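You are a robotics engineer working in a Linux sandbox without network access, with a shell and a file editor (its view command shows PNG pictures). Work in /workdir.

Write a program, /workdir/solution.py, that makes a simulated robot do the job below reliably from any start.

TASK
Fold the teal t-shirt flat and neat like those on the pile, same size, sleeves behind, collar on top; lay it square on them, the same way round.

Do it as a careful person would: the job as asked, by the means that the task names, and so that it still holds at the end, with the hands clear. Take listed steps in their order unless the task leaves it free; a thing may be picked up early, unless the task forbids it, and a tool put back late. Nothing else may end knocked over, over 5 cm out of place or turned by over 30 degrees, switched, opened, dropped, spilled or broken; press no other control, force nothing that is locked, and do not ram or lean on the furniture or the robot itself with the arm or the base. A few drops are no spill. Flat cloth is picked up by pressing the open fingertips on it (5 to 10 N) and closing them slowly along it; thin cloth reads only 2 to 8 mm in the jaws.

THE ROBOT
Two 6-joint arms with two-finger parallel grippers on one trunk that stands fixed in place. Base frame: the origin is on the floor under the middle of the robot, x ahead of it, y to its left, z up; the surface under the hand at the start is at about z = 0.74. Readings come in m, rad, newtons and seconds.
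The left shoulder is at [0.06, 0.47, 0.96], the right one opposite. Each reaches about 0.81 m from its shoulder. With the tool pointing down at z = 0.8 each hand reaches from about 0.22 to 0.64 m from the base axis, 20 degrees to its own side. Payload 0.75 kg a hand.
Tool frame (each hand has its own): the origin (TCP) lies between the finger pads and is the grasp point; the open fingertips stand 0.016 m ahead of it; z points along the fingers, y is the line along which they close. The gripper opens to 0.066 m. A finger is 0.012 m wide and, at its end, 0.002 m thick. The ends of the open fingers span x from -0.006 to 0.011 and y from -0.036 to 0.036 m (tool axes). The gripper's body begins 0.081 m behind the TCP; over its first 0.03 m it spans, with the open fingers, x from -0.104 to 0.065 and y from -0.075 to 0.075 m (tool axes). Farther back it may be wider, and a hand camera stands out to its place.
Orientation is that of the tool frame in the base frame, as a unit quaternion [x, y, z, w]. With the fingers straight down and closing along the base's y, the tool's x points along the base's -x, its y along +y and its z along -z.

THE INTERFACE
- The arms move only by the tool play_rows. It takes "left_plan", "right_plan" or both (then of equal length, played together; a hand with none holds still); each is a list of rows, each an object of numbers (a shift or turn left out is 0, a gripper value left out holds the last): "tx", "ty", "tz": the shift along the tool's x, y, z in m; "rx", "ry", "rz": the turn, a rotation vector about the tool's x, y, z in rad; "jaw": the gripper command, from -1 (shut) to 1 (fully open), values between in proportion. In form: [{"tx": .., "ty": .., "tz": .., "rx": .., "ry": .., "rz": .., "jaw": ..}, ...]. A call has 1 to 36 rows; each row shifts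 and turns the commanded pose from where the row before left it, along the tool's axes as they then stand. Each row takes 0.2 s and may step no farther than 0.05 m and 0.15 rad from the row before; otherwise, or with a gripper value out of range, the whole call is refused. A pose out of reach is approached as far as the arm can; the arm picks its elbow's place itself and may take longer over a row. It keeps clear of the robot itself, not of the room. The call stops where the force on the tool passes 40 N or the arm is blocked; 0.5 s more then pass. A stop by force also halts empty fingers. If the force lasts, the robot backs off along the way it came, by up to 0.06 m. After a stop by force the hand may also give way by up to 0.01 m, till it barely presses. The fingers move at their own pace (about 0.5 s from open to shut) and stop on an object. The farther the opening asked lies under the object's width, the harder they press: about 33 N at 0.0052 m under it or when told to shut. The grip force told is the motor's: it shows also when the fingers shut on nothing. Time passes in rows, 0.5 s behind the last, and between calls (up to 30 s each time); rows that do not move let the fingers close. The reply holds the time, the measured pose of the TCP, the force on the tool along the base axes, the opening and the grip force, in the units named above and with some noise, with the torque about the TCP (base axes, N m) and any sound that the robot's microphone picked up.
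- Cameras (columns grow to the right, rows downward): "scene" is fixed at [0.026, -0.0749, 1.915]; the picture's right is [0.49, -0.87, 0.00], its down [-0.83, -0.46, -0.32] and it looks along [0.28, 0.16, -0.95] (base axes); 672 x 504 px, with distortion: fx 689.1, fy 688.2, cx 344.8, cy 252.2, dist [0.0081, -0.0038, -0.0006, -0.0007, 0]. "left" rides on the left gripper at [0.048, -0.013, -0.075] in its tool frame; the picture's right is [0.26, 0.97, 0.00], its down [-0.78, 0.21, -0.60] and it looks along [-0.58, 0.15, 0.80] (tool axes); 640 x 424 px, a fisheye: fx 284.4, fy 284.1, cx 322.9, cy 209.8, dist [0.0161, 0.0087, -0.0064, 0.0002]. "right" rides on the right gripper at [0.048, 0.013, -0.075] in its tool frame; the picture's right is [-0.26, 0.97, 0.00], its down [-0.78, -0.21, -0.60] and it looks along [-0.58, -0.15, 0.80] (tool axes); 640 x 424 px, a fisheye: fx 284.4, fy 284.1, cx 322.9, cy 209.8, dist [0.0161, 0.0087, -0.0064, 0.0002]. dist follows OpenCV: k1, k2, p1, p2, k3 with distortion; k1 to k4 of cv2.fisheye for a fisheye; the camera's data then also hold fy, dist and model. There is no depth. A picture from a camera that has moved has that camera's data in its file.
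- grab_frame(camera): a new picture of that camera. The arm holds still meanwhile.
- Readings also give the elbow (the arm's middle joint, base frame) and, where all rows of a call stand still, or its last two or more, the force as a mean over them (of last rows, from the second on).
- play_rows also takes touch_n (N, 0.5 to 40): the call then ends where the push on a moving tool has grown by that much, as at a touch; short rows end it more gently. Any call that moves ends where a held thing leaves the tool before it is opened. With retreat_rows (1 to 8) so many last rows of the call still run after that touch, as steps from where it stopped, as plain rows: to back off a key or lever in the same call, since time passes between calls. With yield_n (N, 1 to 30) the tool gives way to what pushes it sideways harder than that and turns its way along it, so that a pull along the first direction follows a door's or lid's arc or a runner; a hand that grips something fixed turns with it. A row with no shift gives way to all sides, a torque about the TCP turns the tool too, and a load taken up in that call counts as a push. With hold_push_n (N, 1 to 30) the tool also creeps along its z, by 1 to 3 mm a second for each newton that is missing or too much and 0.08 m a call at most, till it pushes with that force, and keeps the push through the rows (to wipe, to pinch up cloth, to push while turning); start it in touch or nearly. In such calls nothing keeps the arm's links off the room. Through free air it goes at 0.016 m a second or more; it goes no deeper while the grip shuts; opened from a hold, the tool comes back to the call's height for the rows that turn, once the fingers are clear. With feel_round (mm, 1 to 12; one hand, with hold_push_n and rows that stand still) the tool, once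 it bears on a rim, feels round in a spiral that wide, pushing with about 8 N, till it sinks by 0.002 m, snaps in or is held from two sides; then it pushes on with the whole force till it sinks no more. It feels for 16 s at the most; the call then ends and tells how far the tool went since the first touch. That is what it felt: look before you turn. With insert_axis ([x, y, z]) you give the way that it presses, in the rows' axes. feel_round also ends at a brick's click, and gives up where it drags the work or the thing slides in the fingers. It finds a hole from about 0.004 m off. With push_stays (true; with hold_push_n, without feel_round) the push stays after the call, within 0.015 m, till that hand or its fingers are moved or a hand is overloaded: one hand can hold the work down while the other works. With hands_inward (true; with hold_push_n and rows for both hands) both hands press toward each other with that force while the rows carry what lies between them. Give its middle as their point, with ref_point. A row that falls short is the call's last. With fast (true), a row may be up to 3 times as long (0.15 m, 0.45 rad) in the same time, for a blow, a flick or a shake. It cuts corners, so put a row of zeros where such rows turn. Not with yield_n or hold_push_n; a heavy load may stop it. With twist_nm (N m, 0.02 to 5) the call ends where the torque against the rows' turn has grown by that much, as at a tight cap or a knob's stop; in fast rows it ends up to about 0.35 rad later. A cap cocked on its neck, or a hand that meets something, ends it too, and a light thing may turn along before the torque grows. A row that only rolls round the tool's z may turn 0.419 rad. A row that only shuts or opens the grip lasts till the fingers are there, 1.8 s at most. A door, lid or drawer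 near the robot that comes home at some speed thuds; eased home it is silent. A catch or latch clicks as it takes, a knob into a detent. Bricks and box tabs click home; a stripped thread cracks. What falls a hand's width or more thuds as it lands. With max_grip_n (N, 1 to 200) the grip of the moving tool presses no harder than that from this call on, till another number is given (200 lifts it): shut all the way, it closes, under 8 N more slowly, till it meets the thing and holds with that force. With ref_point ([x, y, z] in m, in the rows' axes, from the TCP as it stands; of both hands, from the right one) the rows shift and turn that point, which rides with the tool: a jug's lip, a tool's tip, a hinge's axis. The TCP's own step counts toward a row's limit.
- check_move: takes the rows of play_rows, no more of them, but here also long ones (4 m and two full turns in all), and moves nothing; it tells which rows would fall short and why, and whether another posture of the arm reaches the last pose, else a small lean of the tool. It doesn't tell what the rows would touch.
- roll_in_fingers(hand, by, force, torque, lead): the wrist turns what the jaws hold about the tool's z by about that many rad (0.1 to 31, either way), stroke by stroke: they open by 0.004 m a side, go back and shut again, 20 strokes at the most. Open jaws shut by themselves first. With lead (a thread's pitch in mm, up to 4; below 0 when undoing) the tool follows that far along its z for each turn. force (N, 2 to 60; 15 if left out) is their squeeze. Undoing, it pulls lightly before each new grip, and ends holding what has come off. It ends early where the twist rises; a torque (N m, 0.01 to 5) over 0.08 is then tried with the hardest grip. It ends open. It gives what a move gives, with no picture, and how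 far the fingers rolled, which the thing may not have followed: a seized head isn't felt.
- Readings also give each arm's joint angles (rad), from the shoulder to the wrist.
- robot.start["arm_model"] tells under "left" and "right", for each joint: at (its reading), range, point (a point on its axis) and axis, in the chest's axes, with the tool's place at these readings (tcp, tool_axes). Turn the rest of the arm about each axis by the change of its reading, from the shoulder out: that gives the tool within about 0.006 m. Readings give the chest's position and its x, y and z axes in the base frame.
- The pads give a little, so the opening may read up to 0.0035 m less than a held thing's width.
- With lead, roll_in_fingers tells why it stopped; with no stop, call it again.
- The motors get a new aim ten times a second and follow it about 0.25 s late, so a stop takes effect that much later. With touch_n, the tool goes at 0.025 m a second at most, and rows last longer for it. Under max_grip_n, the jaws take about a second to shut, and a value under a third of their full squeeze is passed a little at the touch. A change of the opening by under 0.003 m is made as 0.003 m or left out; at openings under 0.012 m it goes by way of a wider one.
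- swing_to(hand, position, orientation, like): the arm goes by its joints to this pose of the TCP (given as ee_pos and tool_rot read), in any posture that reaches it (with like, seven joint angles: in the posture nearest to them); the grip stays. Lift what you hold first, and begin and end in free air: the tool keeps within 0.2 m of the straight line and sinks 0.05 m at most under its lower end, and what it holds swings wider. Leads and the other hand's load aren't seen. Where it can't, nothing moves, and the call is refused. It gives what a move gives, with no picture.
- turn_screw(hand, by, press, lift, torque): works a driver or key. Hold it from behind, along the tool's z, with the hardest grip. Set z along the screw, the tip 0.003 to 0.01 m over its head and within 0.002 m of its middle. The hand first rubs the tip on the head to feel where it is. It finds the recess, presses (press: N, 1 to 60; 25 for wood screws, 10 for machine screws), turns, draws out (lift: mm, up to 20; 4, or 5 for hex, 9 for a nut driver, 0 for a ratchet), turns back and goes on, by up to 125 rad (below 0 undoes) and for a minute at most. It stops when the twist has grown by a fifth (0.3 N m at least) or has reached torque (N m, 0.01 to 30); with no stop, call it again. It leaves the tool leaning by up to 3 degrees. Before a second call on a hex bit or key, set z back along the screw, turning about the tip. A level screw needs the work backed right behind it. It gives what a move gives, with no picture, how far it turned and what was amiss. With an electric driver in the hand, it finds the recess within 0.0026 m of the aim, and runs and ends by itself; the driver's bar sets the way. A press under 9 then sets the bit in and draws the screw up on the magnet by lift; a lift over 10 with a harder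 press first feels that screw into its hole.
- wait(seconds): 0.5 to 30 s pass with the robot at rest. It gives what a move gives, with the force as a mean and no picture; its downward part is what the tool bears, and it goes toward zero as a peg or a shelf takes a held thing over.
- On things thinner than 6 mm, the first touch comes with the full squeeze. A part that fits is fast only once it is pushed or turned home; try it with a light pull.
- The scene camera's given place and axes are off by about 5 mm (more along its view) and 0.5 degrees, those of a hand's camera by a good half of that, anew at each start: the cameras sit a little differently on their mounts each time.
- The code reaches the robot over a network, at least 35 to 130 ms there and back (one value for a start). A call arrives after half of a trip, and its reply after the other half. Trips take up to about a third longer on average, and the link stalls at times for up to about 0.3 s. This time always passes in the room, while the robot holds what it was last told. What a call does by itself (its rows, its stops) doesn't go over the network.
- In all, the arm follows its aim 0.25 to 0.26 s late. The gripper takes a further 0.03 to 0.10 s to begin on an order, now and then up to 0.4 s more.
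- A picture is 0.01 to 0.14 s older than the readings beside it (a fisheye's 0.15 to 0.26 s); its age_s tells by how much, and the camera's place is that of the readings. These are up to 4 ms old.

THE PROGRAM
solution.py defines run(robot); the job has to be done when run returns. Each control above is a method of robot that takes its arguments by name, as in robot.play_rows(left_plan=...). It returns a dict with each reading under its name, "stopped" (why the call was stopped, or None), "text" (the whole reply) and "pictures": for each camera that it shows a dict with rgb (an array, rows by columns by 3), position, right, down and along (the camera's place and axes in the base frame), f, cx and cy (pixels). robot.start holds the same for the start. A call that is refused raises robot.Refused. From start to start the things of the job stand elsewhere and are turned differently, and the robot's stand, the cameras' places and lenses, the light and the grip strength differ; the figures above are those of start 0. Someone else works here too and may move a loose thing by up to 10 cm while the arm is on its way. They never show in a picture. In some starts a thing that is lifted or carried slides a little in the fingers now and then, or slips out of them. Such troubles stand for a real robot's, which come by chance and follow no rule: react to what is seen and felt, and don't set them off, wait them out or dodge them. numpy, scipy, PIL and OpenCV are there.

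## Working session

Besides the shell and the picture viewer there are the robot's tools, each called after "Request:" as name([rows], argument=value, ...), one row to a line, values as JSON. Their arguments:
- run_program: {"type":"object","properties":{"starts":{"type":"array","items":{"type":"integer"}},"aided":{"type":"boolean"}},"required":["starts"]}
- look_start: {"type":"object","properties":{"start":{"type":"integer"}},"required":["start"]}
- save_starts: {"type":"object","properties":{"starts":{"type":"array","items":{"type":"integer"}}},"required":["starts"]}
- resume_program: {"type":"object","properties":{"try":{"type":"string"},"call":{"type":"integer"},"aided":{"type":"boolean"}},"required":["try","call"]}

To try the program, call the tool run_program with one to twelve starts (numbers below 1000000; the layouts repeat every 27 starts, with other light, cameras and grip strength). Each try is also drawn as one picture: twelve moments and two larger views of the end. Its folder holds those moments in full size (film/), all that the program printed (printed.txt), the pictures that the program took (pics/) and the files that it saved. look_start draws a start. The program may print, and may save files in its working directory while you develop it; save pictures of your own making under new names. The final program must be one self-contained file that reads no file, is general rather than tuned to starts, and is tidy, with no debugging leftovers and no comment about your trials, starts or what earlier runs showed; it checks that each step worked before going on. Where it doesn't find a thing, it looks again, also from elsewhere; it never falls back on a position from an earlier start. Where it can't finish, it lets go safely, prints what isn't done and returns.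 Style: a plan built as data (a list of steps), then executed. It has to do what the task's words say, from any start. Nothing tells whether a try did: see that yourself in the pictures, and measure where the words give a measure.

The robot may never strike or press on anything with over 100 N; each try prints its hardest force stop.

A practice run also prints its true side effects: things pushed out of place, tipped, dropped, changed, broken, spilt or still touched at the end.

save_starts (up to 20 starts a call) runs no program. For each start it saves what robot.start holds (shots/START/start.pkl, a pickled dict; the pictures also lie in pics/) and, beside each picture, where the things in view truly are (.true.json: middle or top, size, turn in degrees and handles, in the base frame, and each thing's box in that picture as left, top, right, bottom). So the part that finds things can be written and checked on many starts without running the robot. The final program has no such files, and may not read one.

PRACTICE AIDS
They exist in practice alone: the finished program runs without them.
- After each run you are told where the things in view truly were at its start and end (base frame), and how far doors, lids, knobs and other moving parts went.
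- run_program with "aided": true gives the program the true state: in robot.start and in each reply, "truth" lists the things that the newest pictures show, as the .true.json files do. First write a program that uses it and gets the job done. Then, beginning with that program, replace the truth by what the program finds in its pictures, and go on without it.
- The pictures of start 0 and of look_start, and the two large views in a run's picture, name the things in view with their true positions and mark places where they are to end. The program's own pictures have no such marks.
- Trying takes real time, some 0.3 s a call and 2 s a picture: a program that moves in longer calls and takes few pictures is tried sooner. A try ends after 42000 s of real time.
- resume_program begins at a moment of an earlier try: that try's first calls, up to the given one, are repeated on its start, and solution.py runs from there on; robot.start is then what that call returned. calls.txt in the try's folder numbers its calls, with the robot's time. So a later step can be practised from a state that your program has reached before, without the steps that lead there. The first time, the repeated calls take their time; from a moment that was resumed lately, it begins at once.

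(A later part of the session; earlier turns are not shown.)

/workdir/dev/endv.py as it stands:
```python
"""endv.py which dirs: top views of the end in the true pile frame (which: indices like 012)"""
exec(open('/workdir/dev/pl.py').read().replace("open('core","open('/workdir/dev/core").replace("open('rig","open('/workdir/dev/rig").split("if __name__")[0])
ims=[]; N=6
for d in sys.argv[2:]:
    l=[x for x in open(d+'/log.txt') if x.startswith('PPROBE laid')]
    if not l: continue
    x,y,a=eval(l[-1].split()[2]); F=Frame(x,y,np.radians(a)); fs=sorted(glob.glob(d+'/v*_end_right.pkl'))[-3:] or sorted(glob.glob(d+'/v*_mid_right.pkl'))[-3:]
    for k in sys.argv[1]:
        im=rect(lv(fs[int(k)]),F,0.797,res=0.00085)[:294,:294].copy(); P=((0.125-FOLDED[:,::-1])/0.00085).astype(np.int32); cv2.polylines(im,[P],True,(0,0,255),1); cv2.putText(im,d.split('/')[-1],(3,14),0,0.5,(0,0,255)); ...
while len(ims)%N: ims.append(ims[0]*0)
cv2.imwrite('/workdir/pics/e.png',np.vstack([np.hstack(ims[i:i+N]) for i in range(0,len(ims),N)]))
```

Request:
run_program(starts=[2,5,6,8,10,11,13,15,16,17,19,20], aided=true)

```text
start 2: the program ran to its end; ended at 466 s after 319 calls; force stops 0; side effects: none; picture: runs/049_start2/film.png
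truly, at the start (base frame, m): teal t-shirt middle [0.466, 0.088, 0.742], its own corners (two of the hem, then the upper outer ends) [[0.323, -0.087, 0.742], [0.257, 0.174, 0.745], [0.5, 0.312, 0.743], [0.603, -0.093, 0.743]], the middle of its top edge [0.622, 0.127, 0.742], 100% lying open; folded teal t-shirt middle [0.537, -0.288, 0.77], turned -111.0 degrees; folded teal t-shirt middle [0.53, -0.3, 0.75], turned -113.0 degrees
truly, at the end (base frame, m): teal t-shirt middle [0.542, -0.287, 0.791], its own corners (two of the hem, then the upper outer ends) [[0.617, -0.274, 0.787], [0.585, -0.341, 0.778], [0.589, -0.298, 0.784], [0.561, -0.317, 0.8]], the middle of its top edge [0.608, -0.303, 0.77], 28% lying open; folded teal t-shirt middle [0.507, -0.272, 0.77], turned -115.0 degrees; folded teal t-shirt middle [0.523, -0.296, 0.75], turned -115.0 degrees
The shirt lies folded on the pile.

start 5: the program ran to its end; ended at 515 s after 337 calls; force stops 0; side effects: none; picture: runs/049_start5/film.png
truly, at the start (base frame, m): teal t-shirt middle [0.454, 0.048, 0.742], its own corners (two of the hem, then the upper outer ends) [[0.243, -0.034, 0.742], [0.314, 0.225, 0.745], [0.594, 0.227, 0.743], [0.484, -0.177, 0.743]], the middle of its top edge [0.61, 0.006, 0.742], 100% lying open; folded teal t-shirt middle [0.369, -0.343, 0.77], turned -68.0 degrees; folded teal t-shirt middle [0.369, -0.346, 0.75], turned -71.0 degrees
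truly, at the end (base frame, m): teal t-shirt middle [0.362, -0.345, 0.792], its own corners (two of the hem, then the upper outer ends) [[0.402, -0.281, 0.791], [0.43, -0.351, 0.791], [0.394, -0.331, 0.785], [0.396, -0.359, 0.794]], the middle of its top edge [0.439, -0.309, 0.773], 30% lying open; folded teal t-shirt middle [0.339, -0.349, 0.77], turned -72.0 degrees; folded teal t-shirt middle [0.369, -0.345, 0.75], turned -71.0 degrees
The shirt lies folded on the pile.

start 6: the program ran to its end; ended at 487 s after 337 calls; force stops 0; side effects: none; picture: runs/049_start6/film.png
truly, at the start (base frame, m): teal t-shirt middle [0.467, 0.061, 0.742], its own corners (two of the hem, then the upper outer ends) [[0.288, -0.079, 0.742], [0.281, 0.19, 0.745], [0.549, 0.272, 0.743], [0.56, -0.146, 0.743]], the middle of its top edge [0.627, 0.065, 0.742], 100% lying open; folded teal t-shirt middle [0.392, -0.375, 0.77], turned -59.0 degrees; folded teal t-shirt middle [0.393, -0.382, 0.75], turned -62.0 degrees
truly, at the end (base frame, m): teal t-shirt middle [0.389, -0.376, 0.792], its own corners (two of the hem, then the upper outer ends) [[0.421, -0.301, 0.794], [0.452, -0.365, 0.791], [0.428, -0.343, 0.785], [0.427, -0.386, 0.797]], the middle of its top edge [0.461, -0.332, 0.779], 29% lying open; folded teal t-shirt middle [0.367, -0.384, 0.77], turned -61.0 degrees; folded teal t-shirt middle [0.388, -0.381, 0.75], turned -62.0 degrees
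The shirt lies folded on the pile.

start 8: the program ran to its end; ended at 462 s after 319 calls; force stops 0; side effects: none; picture: runs/049_start8/film.png
truly, at the start (base frame, m): teal t-shirt middle [0.388, 0.059, 0.742], its own corners (two of the hem, then the upper outer ends) [[0.201, -0.069, 0.742], [0.211, 0.2, 0.745], [0.483, 0.265, 0.743], [0.468, -0.153, 0.743]], the middle of its top edge [0.548, 0.053, 0.742], 100% lying open; folded teal t-shirt middle [0.386, -0.332, 0.77], turned -106.0 degrees; folded teal t-shirt middle [0.381, -0.347, 0.75], turned -109.0 degrees
truly, at the end (base frame, m): teal t-shirt middle [0.387, -0.327, 0.792], its own corners (two of the hem, then the upper outer ends) [[0.463, -0.291, 0.788], [0.446, -0.377, 0.79], [0.399, -0.399, 0.792], [0.417, -0.354, 0.801]], the middle of its top edge [0.468, -0.346, 0.775], 29% lying open; folded teal t-shirt middle [0.364, -0.316, 0.77], turned -106.0 degrees; folded teal t-shirt middle [0.385, -0.341, 0.75], turned -106.0 degrees
The shirt lies folded on the pile.

start 10: the program ran to its end; ended at 490 s after 319 calls; force stops 0; side effects: none; picture: runs/049_start10/film.png
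truly, at the start (base frame, m): teal t-shirt middle [0.436, -0.061, 0.742], its own corners (two of the hem, then the upper outer ends) [[0.22, -0.129, 0.742], [0.308, 0.125, 0.745], [0.587, 0.108, 0.743], [0.451, -0.288, 0.743]], the middle of its top edge [0.588, -0.114, 0.742], 100% lying open; folded teal t-shirt middle [0.412, -0.413, 0.77], turned -101.0 degrees; folded teal t-shirt middle [0.406, -0.428, 0.75], turned -104.0 degrees
truly, at the end (base frame, m): teal t-shirt middle [0.408, -0.409, 0.791], its own corners (two of the hem, then the upper outer ends) [[0.493, -0.34, 0.788], [0.455, -0.467, 0.798], [0.444, -0.391, 0.789], [0.441, -0.431, 0.79]], the middle of its top edge [0.493, -0.423, 0.782], 31% lying open; folded teal t-shirt middle [0.414, -0.409, 0.77], turned -100.0 degrees; folded teal t-shirt middle [0.41, -0.423, 0.75], turned -103.0 degrees
The shirt lies folded on the pile.

start 11: the program ran to its end; ended at 456 s after 308 calls; force stops 0; side effects: none; picture: runs/049_start11/film.png
truly, at the start (base frame, m): teal t-shirt middle [0.49, -0.061, 0.742], its own corners (two of the hem, then the upper outer ends) [[0.304, -0.19, 0.742], [0.312, 0.079, 0.745], [0.584, 0.145, 0.743], [0.571, -0.273, 0.743]], the middle of its top edge [0.65, -0.066, 0.742], 100% lying open; folded teal t-shirt middle [0.376, -0.403, 0.77], turned -88.0 degrees; folded teal t-shirt middle [0.374, -0.411, 0.75], turned -90.0 degrees
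truly, at the end (base frame, m): teal t-shirt middle [0.373, -0.405, 0.792], its own corners (two of the hem, then the upper outer ends) [[0.455, -0.342, 0.784], [0.446, -0.439, 0.789], [0.411, -0.443, 0.789], [0.4, -0.39, 0.785]], the middle of its top edge [0.452, -0.4, 0.783], 29% lying open; folded teal t-shirt middle [0.357, -0.399, 0.77], turned -90.0 degrees; folded teal t-shirt middle [0.374, -0.409, 0.75], turned -91.0 degrees
The shirt lies folded on the pile.

start 13: the program ran to its end; ended at 518 s after 340 calls; force stops 0; side effects: none; picture: runs/049_start13/film.png
truly, at the start (base frame, m): teal t-shirt middle [0.446, -0.059, 0.742], its own corners (two of the hem, then the upper outer ends) [[0.281, -0.215, 0.742], [0.248, 0.052, 0.745], [0.507, 0.16, 0.743], [0.558, -0.255, 0.743]], the middle of its top edge [0.605, -0.039, 0.742], 100% lying open; folded teal t-shirt middle [0.508, -0.481, 0.77], turned -85.0 degrees; folded teal t-shirt middle [0.508, -0.488, 0.75], turned -88.0 degrees
truly, at the end (base frame, m): teal t-shirt middle [0.504, -0.501, 0.781], its own corners (two of the hem, then the upper outer ends) [[0.56, -0.462, 0.79], [0.567, -0.532, 0.77], [0.566, -0.532, 0.773], [0.531, -0.53, 0.792]], the middle of its top edge [0.582, -0.49, 0.77], 26% lying open; folded teal t-shirt middle [0.482, -0.447, 0.77], turned -87.0 degrees; folded teal t-shirt middle [0.504, -0.453, 0.75], turned -88.0 degrees
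Trying to put the pile back in its place: the pile is not where it was.
Trying to put the pile back in its place: the pile is not where it was.
The shirt lies folded on the pile.

start 15: the program ran to its end; ended at 509 s after 337 calls; force stops 0; side effects: none; picture: runs/049_start15/film.png
truly, at the start (base frame, m): teal t-shirt middle [0.522, 0.103, 0.742], its own corners (two of the hem, then the upper outer ends) [[0.31, 0.025, 0.742], [0.386, 0.284, 0.745], [0.666, 0.278, 0.743], [0.547, -0.123, 0.743]], the middle of its top edge [0.677, 0.057, 0.742], 100% lying open; folded teal t-shirt middle [0.449, -0.253, 0.77], turned -98.0 degrees; folded teal t-shirt middle [0.444, -0.268, 0.75], turned -101.0 degrees
truly, at the end (base frame, m): teal t-shirt middle [0.447, -0.253, 0.792], its own corners (two of the hem, then the upper outer ends) [[0.514, -0.205, 0.789], [0.502, -0.307, 0.792], [0.472, -0.297, 0.788], [0.476, -0.276, 0.801]], the middle of its top edge [0.532, -0.267, 0.782], 30% lying open; folded teal t-shirt middle [0.452, -0.25, 0.77], turned -95.0 degrees; folded teal t-shirt middle [0.448, -0.263, 0.75], turned -98.0 degrees
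The shirt lies folded on the pile.

start 16: the program ran to its end; ended at 491 s after 337 calls; force stops 0; side effects: none; picture: runs/049_start16/film.png
truly, at the start (base frame, m): teal t-shirt middle [0.444, 0.004, 0.742], its own corners (two of the hem, then the upper outer ends) [[0.252, -0.118, 0.742], [0.272, 0.151, 0.745], [0.546, 0.206, 0.743], [0.516, -0.211, 0.743]], the middle of its top edge [0.604, -0.008, 0.742], 100% lying open; folded teal t-shirt middle [0.426, -0.334, 0.77], turned -64.0 degrees; folded teal t-shirt middle [0.427, -0.338, 0.75], turned -66.0 degrees
truly, at the end (base frame, m): teal t-shirt middle [0.417, -0.328, 0.792], its own corners (two of the hem, then the upper outer ends) [[0.447, -0.259, 0.789], [0.481, -0.331, 0.792], [0.439, -0.301, 0.785], [0.457, -0.334, 0.798]], the middle of its top edge [0.491, -0.28, 0.782], 30% lying open; folded teal t-shirt middle [0.426, -0.331, 0.77], turned -64.0 degrees; folded teal t-shirt middle [0.426, -0.335, 0.75], turned -66.0 degrees
The shirt lies folded on the pile.

start 17: the program ran to its end; ended at 244 s after 166 calls; force stops 0; side effects: none; picture: runs/049_start17/film.png
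truly, at the start (base frame, m): teal t-shirt middle [0.403, 0.013, 0.742], its own corners (two of the hem, then the upper outer ends) [[0.243, -0.148, 0.742], [0.202, 0.118, 0.745], [0.457, 0.234, 0.743], [0.522, -0.18, 0.743]], the middle of its top edge [0.561, 0.038, 0.742], 100% lying open; folded teal t-shirt middle [0.451, -0.363, 0.77], turned -101.0 degrees; folded teal t-shirt middle [0.446, -0.378, 0.75], turned -103.0 degrees
truly, at the end (base frame, m): teal t-shirt middle [0.477, -0.028, 0.743], its own corners (two of the hem, then the upper outer ends) [[0.309, -0.156, 0.755], [0.295, 0.097, 0.75], [0.564, 0.178, 0.743], [0.535, -0.127, 0.768]], the middle of its top edge [0.636, -0.032, 0.742], 98% lying open; folded teal t-shirt middle [0.453, -0.375, 0.77], turned -101.0 degrees; folded teal t-shirt middle [0.448, -0.39, 0.75], turned -104.0 degrees
Trying to fold the side by the pile: the cloth slipped from a hand.
Trying to fold the side by the pile: the right side is not folded to the pile's width.
Trying to fold the side by the pile: the right side is not folded to the pile's width.
Not done: fold the side by the pile; fold the other side; fold the shirt in half; turn it the pile's way round; bring the pile up to it; lay it on the pile; have it lie square.

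start 19: the program ran to its end; ended at 477 s after 319 calls; force stops 0; side effects: none; picture: runs/049_start19/film.png
truly, at the start (base frame, m): teal t-shirt middle [0.426, 0.073, 0.742], its own corners (two of the hem, then the upper outer ends) [[0.24, -0.057, 0.742], [0.247, 0.212, 0.745], [0.519, 0.28, 0.743], [0.508, -0.138, 0.743]], the middle of its top edge [0.586, 0.069, 0.742], 100% lying open; folded teal t-shirt middle [0.351, -0.272, 0.77], turned -86.0 degrees; folded teal t-shirt middle [0.35, -0.279, 0.75], turned -88.0 degrees
truly, at the end (base frame, m): teal t-shirt middle [0.344, -0.27, 0.792], its own corners (two of the hem, then the upper outer ends) [[0.407, -0.221, 0.789], [0.415, -0.313, 0.791], [0.386, -0.248, 0.786], [0.376, -0.294, 0.792]], the middle of its top edge [0.429, -0.257, 0.782], 29% lying open; folded teal t-shirt middle [0.332, -0.268, 0.77], turned -85.0 degrees; folded teal t-shirt middle [0.35, -0.272, 0.75], turned -88.0 degrees
The shirt lies folded on the pile.

start 20: the program ran to its end; ended at 487 s after 337 calls; force stops 0; side effects: none; picture: runs/049_start20/film.png
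truly, at the start (base frame, m): teal t-shirt middle [0.442, 0.04, 0.742], its own corners (two of the hem, then the upper outer ends) [[0.306, -0.141, 0.742], [0.23, 0.117, 0.745], [0.467, 0.265, 0.743], [0.586, -0.136, 0.743]], the middle of its top edge [0.597, 0.086, 0.742], 100% lying open; folded teal t-shirt middle [0.366, -0.314, 0.77], turned -88.0 degrees; folded teal t-shirt middle [0.363, -0.323, 0.75], turned -91.0 degrees
truly, at the end (base frame, m): teal t-shirt middle [0.363, -0.303, 0.791], its own corners (two of the hem, then the upper outer ends) [[0.423, -0.244, 0.793], [0.433, -0.351, 0.79], [0.411, -0.329, 0.785], [0.401, -0.317, 0.793]], the middle of its top edge [0.448, -0.307, 0.781], 31% lying open; folded teal t-shirt middle [0.347, -0.3, 0.77], turned -89.0 degrees; folded teal t-shirt middle [0.366, -0.308, 0.75], turned -89.0 degrees
The shirt lies folded on the pile.
```

```bash
cd /workdir/runs && for s in 2 5 6 8 10 11 13 15 16 19 20; do echo "--- $s"; grep -E '^(VARI|PPROBE|TROUB|laid|trailing|PROBE half)' 049_start$s/log.txt | cut -c1-200; done; python3 ../dev/endv.py 0 049_start{2,8,13,5,10,15,19,6,11,16,20}
```

```text
--- 2
VARIANT B
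PPROBE pile (0.539,-0.388,-18.0) low(-1,-15,-3) (-298,219,-38) (-441,447,-35) (-253,653,-37) (-30,300,-37) (-80,515,-38) (-216,430,-38) top -31
PROBE half (306,32,7) (309,-38,9) (304,5,4) (274,-28,16) (339,-4,2) top 37
PPROBE pile (0.386,0.031,-6.0) low(-2,-14,-2) (263,33,-32) (266,-34,-31) (259,7,-35) (232,-24,-23) (291,-3,-38) (210,0,-27) top -4
PPROBE held (0.355,0.039,-9.0) low(24,-17,0) (116,37,-14) (114,-36,-18) (100,6,-9) (91,-21,16) (123,7,-29) (61,-1,18) top 70
trailing [(15, 71), (32, 84)]
PPROBE held (0.352,0.039,-9.0) low(24,-17,0) (107,43,2) (105,-30,-7) (91,9,1) (75,-18,19) (114,13,-14) (46,1,17) top 55
trailing [(21, 87), (31, 82)]
trailing [(26, 90), (33, 83)]
PPROBE held (0.352,0.039,-9.0) low(24,-17,0) (100,44,9) (100,-30,-1) (85,10,4) (67,-18,20) (109,14,-7) (37,0,12) top 35
laid (-0.005,0.001,-0.7) [0.208 0.173]
PPROBE laid (0.352,0.039,-9.0) low(24,-17,0) (101,44,8) (100,-30,-2) (85,10,4) (67,-18,20) (109,14,-9) (37,0,11) top 35
PPROBE pile (0.507,-0.272,-25.0) low(24,-14,0) (100,44,7) (99,-29,-2) (85,11,4) (67,-17,20) (104,14,-10) (38,1,11) top 34
PPROBE laid (0.507,-0.272,-25.0) low(24,-14,0) (100,44,7) (99,-29,-2) (85,11,4) (67,-17,20) (104,14,-10) (38,1,11) top 34
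--- 5
VARIANT L
PPROBE pile (0.371,-0.381,22.0) low(0,-3,-3) (11,369,-38) (174,583,-35) (434,480,-37) (181,146,-37) (366,269,-38) (237,366,-38) top -31
PROBE half (316,18,10) (314,-53,12) (292,-20,5) (278,-50,15) (347,-15,4) top 42
PPROBE pile (0.383,0.010,0.0) low(-3,-10,-2) (265,46,-26) (265,-23,-28) (241,8,-35) (229,-19,-26) (297,17,-38) (206,8,-27) top 2
PPROBE held (0.354,0.014,-3.0) low(26,-12,1) (106,45,1) (107,-32,-3) (82,0,5) (76,-27,16) (126,5,-21) (51,-2,22) top 71
trailing [(30, 85), (32, 89)]
PPROBE held (0.354,0.014,-3.0) low(26,-12,1) (89,43,9) (92,-32,10) (65,0,5) (56,-27,16) (113,3,-10) (32,-3,18) top 57
trailing [(34, 87), (35, 91)]
trailing [(34, 90), (37, 92)]
PPROBE held (0.354,0.014,-3.0) low(26,-12,1) (81,45,12) (83,-30,12) (57,0,5) (48,-26,16) (108,5,-3) (22,-2,13) top 35
laid (-0.004,-0.005,-4.0) [0.198 0.175]
PPROBE laid (0.354,0.014,-3.0) low(26,-12,1) (81,45,11) (84,-30,11) (57,0,5) (48,-26,16) (109,6,-4) (22,-2,12) top 34
PPROBE pile (0.339,-0.349,18.0) low(29,-5,1) (80,45,11) (85,-30,11) (57,0,5) (51,-27,14) (107,7,-7) (23,-3,12) top 33
PPROBE laid (0.339,-0.349,18.0) low(29,-5,1) (80,45,11) (85,-30,11) (57,0,5) (51,-27,14) (107,7,-7) (23,-3,12) top 33
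--- 6
VARIANT K
PPROBE pile (0.394,-0.380,31.0) low(-3,-5,-3) (64,312,-38) (196,546,-35) (468,479,-37) (262,115,-37) (428,261,-38) (289,340,-38) top -31
PROBE half (325,34,14) (315,-40,11) (309,-6,5) (280,-43,19) (349,-17,2) top 37
PPROBE pile (0.387,0.013,-2.0) low(-3,-11,-3) (265,60,-27) (259,-11,-29) (252,19,-35) (226,-18,-21) (290,10,-38) (204,11,-27) top -5
PPROBE held (0.362,0.016,-3.0) low(19,-12,-1) (113,50,-1) (105,-24,-4) (97,8,-1) (79,-29,21) (126,2,-20) (52,-1,21) top 69
trailing [(39, 87), (37, 82)]
PPROBE held (0.362,0.016,-3.0) low(19,-12,-1) (97,47,12) (91,-25,9) (80,7,5) (59,-30,20) (116,1,-3) (33,-3,18) top 56
trailing [(36, 87), (38, 83)]
trailing [(36, 88), (24, 85)]
PPROBE held (0.362,0.016,-3.0) low(19,-12,-1) (88,46,14) (83,-26,12) (72,5,5) (50,-31,20) (109,-1,3) (23,-3,13) top 34
laid (0.003,-0.003,1.0) [0.206 0.165]
PPROBE laid (0.362,0.016,-3.0) low(19,-12,-1) (88,46,14) (83,-26,12) (73,5,5) (50,-31,19) (109,0,2) (23,-2,13) top 34
PPROBE pile (0.367,-0.384,29.0) low(19,-7,-1) (87,46,14) (83,-24,11) (73,6,5) (51,-30,17) (107,0,-1) (23,-3,12) top 33
PPROBE laid (0.367,-0.384,29.0) low(19,-7,-1) (87,46,14) (83,-24,11) (73,6,5) (51,-30,17) (107,0,-1) (23,-3,12) top 33
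--- 8
VARIANT B
PPROBE pile (0.387,-0.376,-16.0) low(-1,-16,-3) (-263,243,-38) (-327,505,-35) (-84,642,-37) (16,236,-37) (36,456,-38) (-118,418,-38) top -31
PROBE half (323,20,14) (319,-52,11) (279,-85,11) (283,-46,23) (350,-12,5) top 36
PPROBE pile (0.372,0.033,-5.0) low(-2,-13,-3) (277,40,-30) (274,-36,-29) (235,-69,-24) (240,-28,-20) (303,5,-38) (214,0,-27) top -4
PPROBE held (0.344,0.041,-8.0) low(26,-17,0) (107,51,-8) (115,-33,-3) (80,-67,8) (88,-19,19) (124,3,-19) (52,-1,23) top 71
trailing [(39, 85), (36, 80)]
PPROBE held (0.344,0.041,-8.0) low(26,-17,0) (95,49,5) (101,-34,8) (65,-68,11) (69,-20,21) (113,1,-7) (34,-3,19) top 56
trailing [(38, 87), (36, 81)]
trailing [(40, 88), (34, 85)]
PPROBE held (0.344,0.041,-8.0) low(26,-17,0) (87,49,8) (93,-36,12) (55,-69,10) (59,-22,22) (108,0,1) (24,-4,13) top 37
laid (-0.005,0.003,0.5) [0.203 0.169]
PPROBE laid (0.344,0.041,-8.0) low(26,-17,0) (87,49,8) (94,-35,11) (56,-69,11) (60,-21,21) (108,2,-1) (24,-3,13) top 38
PPROBE pile (0.364,-0.316,-16.0) low(27,-18,0) (88,51,8) (95,-36,10) (56,-70,12) (61,-21,21) (108,0,-5) (25,-4,12) top 38
PPROBE laid (0.364,-0.316,-16.0) low(27,-18,0) (88,51,8) (95,-36,10) (56,-70,12) (61,-21,21) (108,0,-5) (25,-4,12) top 38
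--- 10
VARIANT L
PROBE half (327,60,18) (309,-46,16) (289,24,13) (289,-19,10) (345,-2,3) top 37
PPROBE pile (0.387,0.015,-5.0) low(-1,-13,-2) (274,74,-22) (263,-35,-23) (235,35,-34) (241,-7,-30) (296,12,-38) (207,9,-28) top -4
PPROBE held (0.387,0.015,-5.0) low(-1,-13,-2) (84,91,2) (79,-37,18) (47,34,8) (55,-6,10) (101,14,-2) (21,7,22) top 71
trailing [(34, 103), (33, 78)]
PPROBE held (0.387,0.015,-5.0) low(-1,-13,-2) (70,85,8) (61,-44,18) (32,27,8) (39,-12,10) (87,7,1) (3,1,18) top 60
trailing [(39, 98), (37, 85)]
trailing [(40, 94), (18, 92)]
PPROBE held (0.387,0.015,-5.0) low(-1,-13,-2) (66,80,9) (49,-51,18) (26,23,8) (30,-17,10) (79,0,3) (-5,-1,12) top 35
laid (0.000,-0.009,1.3) [0.179 0.178]
PPROBE laid (0.387,0.015,-5.0) low(-1,-13,-2) (66,80,9) (51,-49,18) (26,23,8) (30,-16,10) (80,0,2) (-5,0,12) top 33
PPROBE pile (0.414,-0.409,-10.0) low(-1,-14,-3) (65,81,8) (50,-49,18) (26,22,9) (30,-16,10) (80,0,2) (-5,-1,11) top 34
PPROBE laid (0.414,-0.409,-10.0) low(-1,-14,-3) (65,81,8) (50,-49,18) (26,22,9) (30,-16,10) (80,0,2) (-5,-1,11) top 34
--- 11
VARIANT K
PROBE half (331,54,16) (324,-27,11) (292,-32,10) (283,19,5) (349,4,3) top 36
PPROBE pile (0.378,0.020,-4.0) low(-2,-14,-3) (283,51,-26) (274,-30,-29) (243,-35,-31) (232,15,-35) (298,0,-38) (210,0,-28) top -5
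PPROBE held (0.357,0.023,-7.0) low(17,-14,0) (121,48,-10) (108,-43,-8) (77,-45,10) (67,6,6) (109,-4,-15) (45,-8,23) top 69
trailing [(38, 72), (30, 91)]
PPROBE held (0.357,0.023,-7.0) low(17,-14,0) (107,51,2) (95,-40,5) (60,-43,9) (51,7,5) (101,-1,-3) (27,-6,20) top 55
trailing [(38, 74), (31, 91)]
trailing [(35, 81), (39, 91)]
PPROBE held (0.357,0.023,-7.0) low(17,-14,0) (97,56,8) (89,-37,9) (54,-41,9) (43,10,5) (95,3,3) (16,-4,14) top 45
laid (-0.009,-0.007,-3.4) [0.188 0.173]
PPROBE laid (0.357,0.023,-7.0) low(17,-14,0) (97,57,5) (89,-37,9) (54,-41,9) (44,10,5) (95,3,2) (16,-4,13) top 39
PPROBE pile (0.357,-0.399,0.0) low(17,-9,-1) (98,57,4) (89,-39,9) (53,-43,9) (43,9,5) (95,0,3) (16,-6,12) top 37
PPROBE laid (0.357,-0.399,0.0) low(17,-9,-1) (98,57,4) (89,-39,9) (53,-43,9) (43,9,5) (95,0,3) (16,-6,12) top 37
--- 13
VARIANT B
PROBE half (324,34,8) (325,-41,8) (327,-40,10) (286,-26,19) (353,5,2) top 35
PPROBE pile (0.374,0.028,-6.0) low(-1,-14,-1) (272,36,-33) (272,-35,-32) (274,-35,-30) (234,-20,-21) (303,10,-38) (215,2,-28) top -8
PPROBE held (0.352,0.033,-8.0) low(20,-16,0) (98,26,6) (97,-47,-3) (97,-46,0) (66,-29,19) (117,6,-17) (43,-8,21) top 72
trailing [(21, 78), (36, 85)]
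PPROBE held (0.352,0.033,-8.0) low(20,-16,0) (79,27,11) (82,-47,7) (82,-46,9) (47,-29,18) (107,5,-4) (25,-8,18) top 58
trailing [(26, 83), (36, 85)]
trailing [(20, 84), (38, 86)]
PPROBE held (0.352,0.033,-8.0) low(20,-16,0) (72,28,11) (76,-46,8) (75,-45,10) (40,-29,18) (100,7,-1) (16,-8,12) top 35
laid (-0.005,-0.013,-2.9) [0.193 0.177]
PPROBE laid (0.352,0.033,-8.0) low(20,-16,0) (72,28,11) (76,-46,8) (76,-45,10) (40,-29,18) (100,8,-2) (16,-7,11) top 29
PPROBE pile (0.480,-0.416,4.0) low(22,-6,0) (77,-18,9) (82,-86,-8) (82,-87,-4) (46,-81,14) (100,-44,-8) (20,-52,2) top 31
TROUBLE the pile is not where it was
TROUBLE the pile is not where it was
PPROBE pile (0.482,-0.447,3.0) low(21,-7,-1) (77,-19,10) (80,-89,-10) (79,-89,-7) (44,-85,12) (97,-48,-10) (19,-55,1) top 32
PPROBE laid (0.482,-0.447,3.0) low(21,-7,-1) (77,-19,10) (80,-89,-10) (79,-89,-7) (44,-85,12) (97,-48,-10) (19,-55,1) top 32
--- 15
VARIANT L
PPROBE pile (0.449,-0.378,-8.0) low(-3,-14,-2) (-193,379,-38) (-154,646,-35) (123,679,-37) (61,266,-37) (165,462,-38) (5,486,-38) top -31
PROBE half (313,56,9) (305,-31,13) (278,-24,14) (281,-12,22) (343,5,3) top 36
PPROBE pile (0.384,0.003,-1.0) low(-2,-11,-3) (271,47,-32) (264,-44,-27) (239,-36,-28) (242,-21,-19) (302,0,-38) (213,1,-28) top -4
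PPROBE held (0.384,0.003,-1.0) low(-2,-11,-3) (80,47,9) (78,-48,12) (47,-43,12) (51,-20,21) (102,-3,-3) (22,-1,23) top 68
trailing [(32, 91), (43, 90)]
PPROBE held (0.384,0.003,-1.0) low(-2,-11,-3) (64,48,9) (62,-47,13) (32,-42,12) (34,-20,20) (89,-1,1) (5,0,18) top 54
trailing [(39, 92), (39, 89)]
trailing [(40, 93), (26, 89)]
PPROBE held (0.384,0.003,-1.0) low(-2,-11,-3) (57,48,9) (54,-49,13) (23,-43,12) (26,-20,20) (82,-2,4) (-4,-2,13) top 37
laid (0.001,-0.008,2.9) [0.18  0.172]
PPROBE laid (0.384,0.003,-1.0) low(-2,-11,-3) (57,48,9) (54,-49,12) (24,-43,12) (27,-20,21) (82,-1,3) (-4,-1,12) top 36
PPROBE pile (0.452,-0.250,-5.0) low(-2,-13,-3) (57,50,9) (54,-52,12) (24,-45,8) (26,-23,21) (81,-9,2) (-4,-3,12) top 37
PPROBE laid (0.452,-0.250,-5.0) low(-2,-13,-3) (57,50,9) (54,-52,12) (24,-45,8) (26,-23,21) (81,-9,2) (-4,-3,12) top 37
--- 16
VARIANT K
PPROBE pile (0.432,-0.390,27.0) low(-2,-4,-3) (-36,324,-38) (103,554,-35) (372,479,-37) (156,121,-37) (326,262,-38) (189,345,-38) top -31
PROBE half (308,52,9) (302,-24,12) (285,17,5) (273,-18,22) (345,6,2) top 35
PPROBE pile (0.381,-0.005,1.0) low(-3,-9,-3) (265,55,-31) (262,-22,-28) (242,19,-35) (234,-18,-20) (303,9,-38) (211,8,-27) top -6
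PPROBE held (0.381,-0.005,1.0) low(-3,-9,-3) (82,35,8) (72,-43,11) (52,5,5) (49,-31,19) (101,-4,-10) (22,-4,24) top 71
trailing [(43, 52), (44, 91)]
PPROBE held (0.381,-0.005,1.0) low(-3,-9,-3) (61,46,8) (56,-32,12) (34,14,5) (32,-22,18) (90,7,0) (3,2,19) top 59
trailing [(53, 64), (27, 80)]
trailing [(28, 70), (30, 76)]
PPROBE held (0.381,-0.005,1.0) low(-3,-9,-3) (50,55,9) (50,-24,12) (26,20,5) (26,-16,18) (82,17,2) (-5,8,13) top 37
laid (0.002,0.006,-0.6) [0.181 0.166]
PPROBE laid (0.381,-0.005,1.0) low(-3,-9,-3) (51,55,9) (50,-25,12) (26,20,5) (26,-16,18) (82,17,2) (-5,7,13) top 34
PPROBE pile (0.426,-0.331,26.0) low(-1,-3,-2) (50,55,9) (49,-24,12) (24,21,5) (26,-16,18) (80,17,2) (-6,6,12) top 33
PPROBE laid (0.426,-0.331,26.0) low(-1,-3,-2) (50,55,9) (49,-24,12) (24,21,5) (26,-16,18) (80,17,2) (-6,6,12) top 33
--- 19
VARIANT L
PPROBE pile (0.353,-0.381,5.0) low(0,-5,-3) (-84,332,-38) (-53,599,-35) (222,644,-37) (175,228,-37) (271,427,-38) (112,445,-38) top -31
PROBE half (328,31,13) (324,-51,14) (306,17,9) (291,-35,13) (351,-3,3) top 38
PPROBE pile (0.368,0.018,-7.0) low(-3,-14,-3) (275,47,-28) (274,-37,-27) (256,27,-33) (242,-19,-24) (298,13,-38) (213,9,-28) top -4
PPROBE held (0.348,0.020,-7.0) low(15,-14,-3) (103,38,-1) (101,-49,-4) (80,16,5) (68,-28,14) (113,4,-16) (41,0,22) top 71
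trailing [(38, 86), (37, 87)]
PPROBE held (0.348,0.020,-7.0) low(15,-14,-3) (86,38,9) (86,-50,10) (63,15,6) (48,-29,14) (103,3,1) (21,-2,18) top 57
trailing [(35, 88), (40, 89)]
trailing [(34, 90), (42, 92)]
PPROBE held (0.348,0.020,-7.0) low(15,-14,-3) (78,38,10) (78,-51,12) (56,16,6) (41,-29,14) (97,3,5) (12,-1,12) top 35
laid (-0.004,-0.008,-1.5) [0.193 0.176]
PPROBE laid (0.348,0.020,-7.0) low(15,-14,-3) (79,40,9) (78,-51,11) (56,16,6) (42,-28,13) (98,4,4) (12,-2,12) top 35
PPROBE pile (0.332,-0.268,5.0) low(17,-5,-3) (78,40,9) (78,-52,11) (55,15,6) (41,-29,12) (97,2,2) (11,-3,12) top 34
PPROBE laid (0.332,-0.268,5.0) low(17,-5,-3) (78,40,9) (78,-52,11) (55,15,6) (41,-29,12) (97,2,2) (11,-3,12) top 34
--- 20
VARIANT K
PPROBE pile (0.371,-0.372,2.0) low(-3,-7,-2) (-56,233,-38) (-123,493,-35) (118,633,-37) (223,228,-37) (241,449,-38) (85,409,-38) top -31
PROBE half (319,58,12) (317,-43,12) (305,-18,5) (283,-10,20) (343,1,5) top 42
PPROBE pile (0.388,-0.006,2.0) low(-3,-7,-3) (271,57,-27) (271,-47,-29) (257,-19,-35) (242,-12,-23) (296,2,-34) (211,6,-28) top -2
PPROBE held (0.367,-0.004,0.0) low(17,-9,-1) (99,61,0) (105,-43,-4) (87,-24,4) (77,-11,13) (114,1,-17) (42,3,21) top 71
trailing [(34, 93), (37, 84)]
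PPROBE held (0.367,-0.004,0.0) low(17,-9,-1) (84,57,11) (92,-48,6) (70,-28,5) (60,-15,13) (104,-1,-5) (25,0,17) top 56
trailing [(38, 92), (37, 88)]
trailing [(40, 92), (32, 93)]
PPROBE held (0.367,-0.004,0.0) low(17,-9,-1) (77,55,13) (84,-52,10) (62,-31,5) (51,-17,13) (99,-4,2) (16,-1,11) top 33
laid (-0.002,-0.008,-1.3) [0.192 0.181]
PPROBE laid (0.367,-0.004,0.0) low(17,-9,-1) (77,55,13) (85,-51,10) (63,-31,5) (52,-17,13) (101,-3,1) (16,-1,11) top 33
PPROBE pile (0.347,-0.300,1.0) low(18,-8,0) (76,54,13) (85,-52,10) (63,-30,5) (53,-17,13) (100,-8,1) (15,-3,11) top 32
PPROBE laid (0.347,-0.300,1.0) low(18,-8,0) (76,54,13) (85,-52,10) (63,-30,5) (53,-17,13) (100,-8,1) (15,-3,11) top 32
```

View /workdir/pics/e.png

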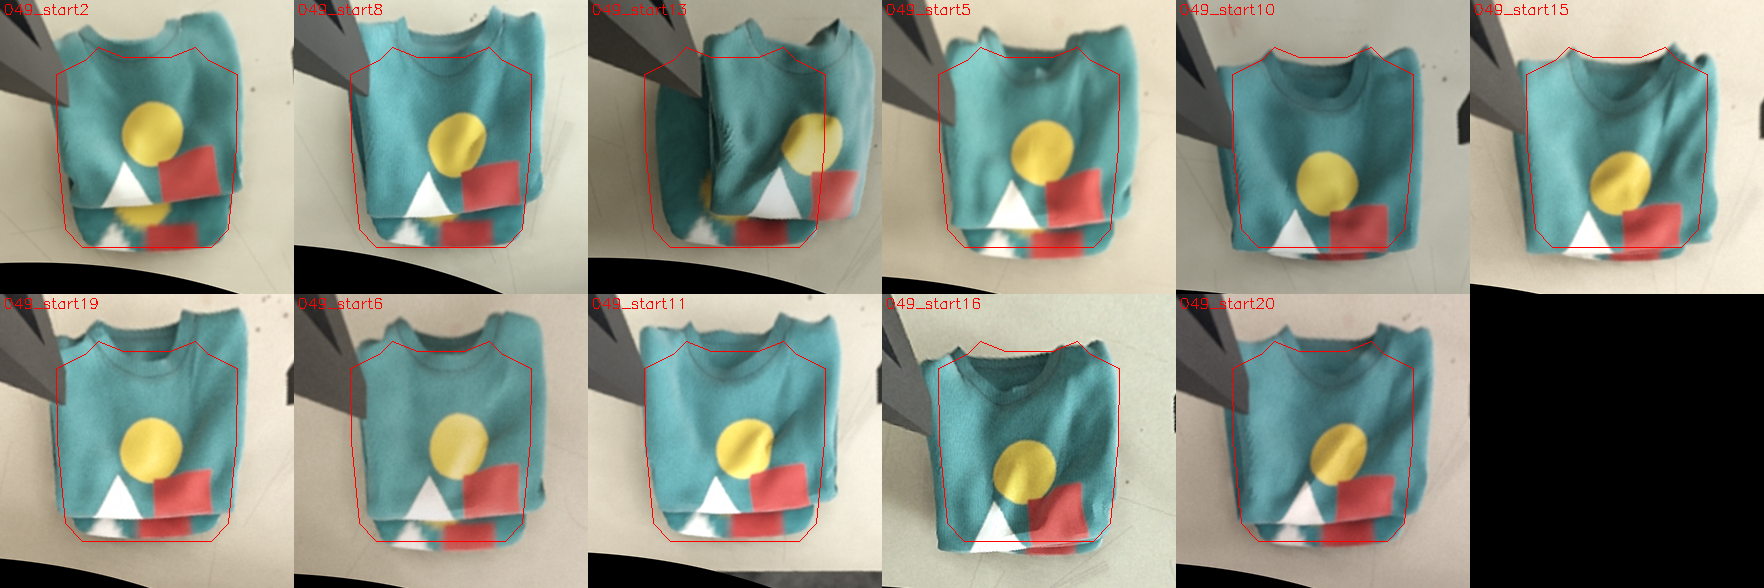

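```bash
cd /workdir/runs && ls -d */ | tr -d / | tr '\n' ' '; echo; for d in $(ls -d 0*/); do n=$(ls $d | grep -c '_hang_'); [ $n -gt 0 ] && echo -n "$d:$n "; done; echo; awk '/===== put the pile back/,0' 049_start13/log.txt | cut -c1-190 | head -70
```

```text
003_start1 004_start1 006_start21 007_start1 007_start17 007_start21 007_start5 008_start102 008_start156 008_start21 008_start48 009_start1 009_start16 009_start21 009_start48 010_start1 010_start10 010_start24 010_start26 011_start26 011_start7 012_start102 012_start156 012_start21 012_start48 013_start48 014_start48 015_start12 015_start14 015_start18 015_start19 015_start2 015_start22 015_start23 015_start24 015_start26 015_start3 015_start7 015_start9 016_start0 016_start1 016_start14 016_start18 016_start21 016_start26 016_start3 016_start9 017_start21 018_start0 018_start1 018_start12 018_start14 018_start18 018_start21 018_start22 018_start26 018_start3 018_start4 018_start7 018_start9 019_start18 020_start18 021_start18 022_start18 023_start18 024_start18 025_start18 026_start18 027_start18 028_start18 029_start0 029_start1 029_start12 029_start14 029_start18 029_start21 029_start22 029_start26 029_start3 029_start4 029_start7 029_start9 030_start18 031_start18 032_start18 033_start18 034_start18 035_start18 036_start18 037_start18 038_start0 038_start1 038_start12 038_start14 038_start18 038_start21 038_start22 038_start26 038_start3 038_start4 038_start7 038_start9 039_start0 040_start0 040_start1 040_start12 040_start14 040_start18 040_start21 040_start22 040_start26 040_start3 040_start4 040_start7 040_start9 041_start0 041_start1 041_start12 041_start14 041_start18 041_start21 041_start22 041_start26 041_start3 041_start4 041_start7 041_start9 042_start0 043_start0 044_start0 045_start0 046_start0 047_start0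 048_start0 049_start10 049_start11 049_start13 049_start15 049_start16 049_start17 049_start19 049_start2 049_start20 049_start5 049_start6 049_start8 
016_start0/:4 016_start14/:4 016_start21/:4 016_start9/:4 018_start0/:4 018_start1/:4 018_start12/:4 018_start14/:4 018_start18/:4 018_start21/:4 018_start22/:4 018_start26/:4 018_start3/:4 018_start4/:4 018_start7/:4 019_start18/:4 020_start18/:6 021_start18/:6 022_start18/:4 023_start18/:2 026_start18/:2 027_start18/:2 029_start0/:3 029_start1/:3 029_start12/:3 029_start14/:3 029_start18/:3 029_start21/:3 029_start22/:3 029_start3/:3 029_start7/:3 029_start9/:3 
===== put the pile back in its place 0
over     t=424/1853 r xy=[0.375 0.022] h=147.3 a=[4. 3. 0.] d=[ 1.6 -2.4 -2.6] F=[-6.0, -9.9, -1.1] w=65.5 g=0
disc [ 0.011 -0.013]
over     t=427/1855 r xy=[0.376 0.025] h=81.7 a=[4. 3. 0.] d=[ 0.1 -0.4 -0.3] F=[0.8, 1.2, 2.9] w=65.5 g=0
down     t=428/1862 r xy=[0.377 0.026] h=55.8 a=[4. 3. 0.] d=[-0.5  0.8 -0.2] F=[0.7, 1.3, 1.8] w=65.5 g=0
down     t=430/1895 r xy=[0.378 0.025] h=46.4 a=[4. 3. 0.] d=[-0.   0.1 -1.6] F=[0.8, 2.0, 10.7] w=65.6 g=0
down     t=431/1913 r xy=[0.378 0.025] h=45.8 a=[ 4.  3. -0.] d=[ 0.1 -0.1 -0.6] F=[-1.8, -1.6, 11.3] w=65.6 g=0
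shove    t=439/2066 r xy=[ 0.5   -0.408] h=49.2 a=[16.  1.  1.] d=[ 3.5 25.9  2.8] F=[-5.7, 6.6, 17.2] w=63.9 g=0
shove    t=440/2093 r xy=[ 0.513 -0.469] h=44.7 a=[16. -0.  2.] d=[ 3.  16.  -1.7] F=[-6.8, 2.9, 16.3] w=66.0 g=1
shove    t=442/2115 r xy=[ 0.512 -0.478] h=46.3 a=[16. -0.  1.] d=[ 2.4  7.3 -0.1] F=[-7.8, 0.1, 7.5] w=65.8 g=0
up       t=444/2126 r xy=[ 0.511 -0.479] h=149.8 a=[16. -1.  1.] d=[ 1.4  5.7 -6.6] F=[0.1, -0.1, -4.4] w=65.5 g=0
pile     t=445/2127 r xy=[ 0.45  -0.484] h=238.3 a=[ 0. -1.  1.] d=[ 1.1  1.1 -6.7] F=[5.9, -0.2, -0.1] w=65.5 g=0
pile     t=445/2127 l xy=[0.319 0.441] h=201.3 a=[-30.   0.  -0.] d=[-1.   1.5  1.3] F=[0.0, -0.1, -0.8] w=65.7 g=0
pile     t=450/2130 r xy=[ 0.49  -0.541] h=237.7 a=[70. -0.  1.] d=[ 1.2  0.7 -7.3] F=[-6.2, 1.2, -2.2] w=65.5 g=0
pile     t=450/2130 l xy=[0.319 0.441] h=201.9 a=[-30.   0.  -0.] d=[-0.9  1.5  1.9] F=[1.1, -0.1, 0.5] w=65.7 g=0
folded (0.507,-0.457,2.6)
PPROBE pile (0.480,-0.416,4.0) low(22,-6,0) (77,-18,9) (82,-86,-8) (82,-87,-4) (46,-81,14) (100,-44,-8) (20,-52,2) top 31
over     t=454/2134 r xy=[ 0.511 -0.44 ] h=146.5 a=[16. -1.  1.] d=[ 0.5  3.4 -3.5] F=[1.4, 0.4, 2.2] w=65.5 g=0
disc [ 0.012 -0.042]
TROUBLE the pile is not where it was
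===== put the pile back in its place 1
over     t=457/2136 l xy=[0.319 0.441] h=201.9 a=[-30.   0.  -0.] d=[-0.9  1.5  1.9] F=[1.0, -1.0, -0.5] w=65.7 g=0
over     t=457/2136 r xy=[ 0.321 -0.441] h=198.7 a=[30.  0. -0.] d=[ 1.1 -0.9 -1.3] F=[3.9, 0.5, -0.3] w=65.5 g=0
pile     t=459/2137 r xy=[ 0.447 -0.445] h=245.5 a=[0. 0. 0.] d=[-2.7 -1.1  0.5] F=[-5.2, -0.6, -0.9] w=65.5 g=0
pile     t=459/2137 l xy=[0.318 0.44 ] h=200.2 a=[-30.  -0.  -0.] d=[-1.7  0.3  0.2] F=[-2.8, 0.9, -0.4] w=65.7 g=0
pile     t=463/2140 r xy=[ 0.488 -0.5  ] h=245.9 a=[70. -0. -0.] d=[-1.4  1.1  0.9] F=[-6.0, 1.0, -2.2] w=65.5 g=0
pile     t=463/2140 l xy=[0.319 0.44 ] h=200.2 a=[-30.  -0.  -0.] d=[-1.2  0.2  0.2] F=[-2.7, 0.6, 0.0] w=65.7 g=0
folded (0.508,-0.463,5.2)
over     t=467/2143 r xy=[ 0.509 -0.449] h=151.0 a=[18. -0. -0.] d=[-2.2  0.4  1. ] F=[-1.2, 0.2, 2.2] w=65.5 g=0
disc [ 0.009 -0.036]
TROUBLE the pile is not where it was
===== put the pile back in its place 2
over     t=470/2146 l xy=[0.319 0.44 ] h=200.2 a=[-30.  -0.  -0.] d=[-0.6  0.4  0.2] F=[-0.5, 0.5, 0.2] w=65.7 g=0
over     t=470/2146 r xy=[ 0.322 -0.44 ] h=198.7 a=[30.  0.  0.] d=[ 1.9  0.  -1.3] F=[4.2, 0.2, 0.3] w=65.5 g=0
pile     t=472/2147 r xy=[ 0.449 -0.45 ] h=245.6 a=[ 0. -0.  0.] d=[-1.5 -0.   0.6] F=[-5.2, -0.9, -2.6] w=65.5 g=0
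pile     t=472/2147 l xy=[0.32 0.44] h=200.2 a=[-30.  -0.  -0.] d=[-0.4 -0.2  0.2] F=[-2.7, -0.2, 0.4] w=65.7 g=0
pile     t=477/2150 r xy=[ 0.489 -0.507] h=245.0 a=[70. -0.  0.] d=[-1.7 -0.   0. ] F=[-6.6, 0.7, -2.3] w=65.5 g=0
pile     t=477/2150 l xy=[0.32 0.44] h=200.2 a=[-30.  -0.  -0.] d=[-0.4 -0.2  0.2] F=[-1.4, 1.2, -1.2] w=65.7 g=0
folded (0.508,-0.464,5.1)
over     t=480/2152 r xy=[ 0.51  -0.451] h=150.9 a=[18. -0.  0.] d=[-1.8 -0.   0.9] F=[1.7, 0.4, 1.7] w=65.5 g=0
disc [ 0.009 -0.034]
over     t=483/2154 r xy=[ 0.514 -0.451] h=83.4 a=[18.  0. -0.] d=[ 2.2 -0.2  1.4] F=[1.7, 1.1, 2.1] w=65.5 g=0
down     t=484/2159 r xy=[ 0.511 -0.451] h=56.1 a=[18.  0.  0.] d=[-0.9  0.2  0.1] F=[1.2, -0.2, 2.3] w=65.5 g=0
down     t=486/2178 r xy=[ 0.511 -0.45 ] h=49.0 a=[18.  0.  0.] d=[-0.5  0.9  1. ] F=[-1.3, -1.4, 13.5] w=65.9 g=0
down     t=487/2190 r xy=[ 0.511 -0.45 ] h=49.0 a=[18.  0.  0.] d=[-0.5  0.9  1. ] F=[-1.1, -0.7, 14.9] w=65.9 g=1
shove    t=490/2221 r xy=[ 0.511 -0.469] h=48.7 a=[17.  0.  1.] d=[ 1.5 15.7  0.7] F=[5.6, 4.5, 10.6] w=65.1 g=0
shove    t=491/2245 r xy=[ 0.511 -0.486] h=50.5 a=[16.  1.  0.] d=[ 1.4 -0.6  2.5] F=[-1.4, -0.2, 2.3] w=65.5 g=0
up       t=493/2256 r xy=[ 0.509 -0.483] h=155.8 a=[15.  0.  0.] d=[-0.5  1.6 -2.2] F=[0.8, 0.2, -3.1] w=65.5 g=0
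pile     t=494/2257 r xy=[ 0.449 -0.486] h=242.3 a=[0. 0. 0.] d=[-0.2 -1.  -2.7] F=[6.1, -0.1, 0.2] w=65.5 g=0
pile     t=494/2257 l xy=[0.321 0.439] h=200.8 a=[-30.   0.  -0.] d=[ 1.3 -0.7  0.8] F=[-1.0, -0.3, -0.2] w=65.7 g=0
pile     t=499/2260 r xy=[ 0.488 -0.543] h=244.6 a=[70.  0.  0.] d=[-1.2 -1.2 -0.4] F=[-6.1, 1.0, -1.9] w=65.5 g=0
pile     t=499/2260 l xy=[0.321 0.439] h=200.8 a=[-30.   0.  -0.] d=[ 1.3 -0.7  0.8] F=[-0.1, 0.8, -0.1] w=65.7 g=0
folded (0.507,-0.498,1.4)
PPROBE pile (0.482,-0.447,3.0) low(21,-7,-1) (77,-19,10) (80,-89,-10) (79,-89,-7) (44,-85,12) (97,-48,-10) (19,-55,1) top 32
end      t=504/2264 r xy=[ 0.451 -0.491] h=239.2 a=[5. 0. 0.] d=[-1.8 -1.5 -0.8] F=[5.8, -0.3, 1.3] w=65.5 g=0
end      t=504/2264 l xy=[0.321 0.439] h=200.8 a=[-30.   0.  -0.] d=[ 1.3 -0.7  0.8] F=[-0.6, -0.1, 0.1] w=65.7 g=0
end      t=508/2267 r xy=[ 0.485 -0.431] h=240.6 a=[-65.   0.   0.] d=[-2.1 -0.7  0.6] F=[-5.9, -0.6, -1.8] w=65.5 g=0
end      t=508/2267 l xy=[0.321 0.439] h=200.3 a=[-30.  -0.  -0.] d=[ 1.2 -0.6  0.3] F=[-1.3, 0.2, 0.6] w=65.7 g=0
end      t=514/2271 r xy=[ 0.495 -0.543] h=239.4 a=[75.  0.  0.] d=[-1.1 -1.6 -0.6] F=[-6.2, 0.6, -0.9] w=65.5 g=0
end      t=514/2271 l xy=[0.321 0.439] h=200.3 a=[-30.  -0.  -0.] d=[ 1.2 -0.6  0.3] F=[-0.2, 0.8, 0.6] w=65.7 g=0
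PPROBE laid (0.482,-0.447,3.0) low(21,-7,-1) (77,-19,10) (80,-89,-10) (79,-89,-7) (44,-85,12) (97,-48,-10) (19,-55,1) top 32
end      t=518/2274 l xy=[0.321 0.439] h=200.3 a=[-30.  -0.  -0.] d=[ 1.2 -0.6  0.3] F=[1.1, 0.7, -0.5] w=65.7 g=0
end      t=518/2274 r xy=[ 0.319 -0.44 ] h=197.8 a=[30.  0.  0.] d=[-0.6 -0.4 -2.2] F=[5.2, 0.0, 0.4] w=65.5 g=0
SNAP return_pile 518.1
```

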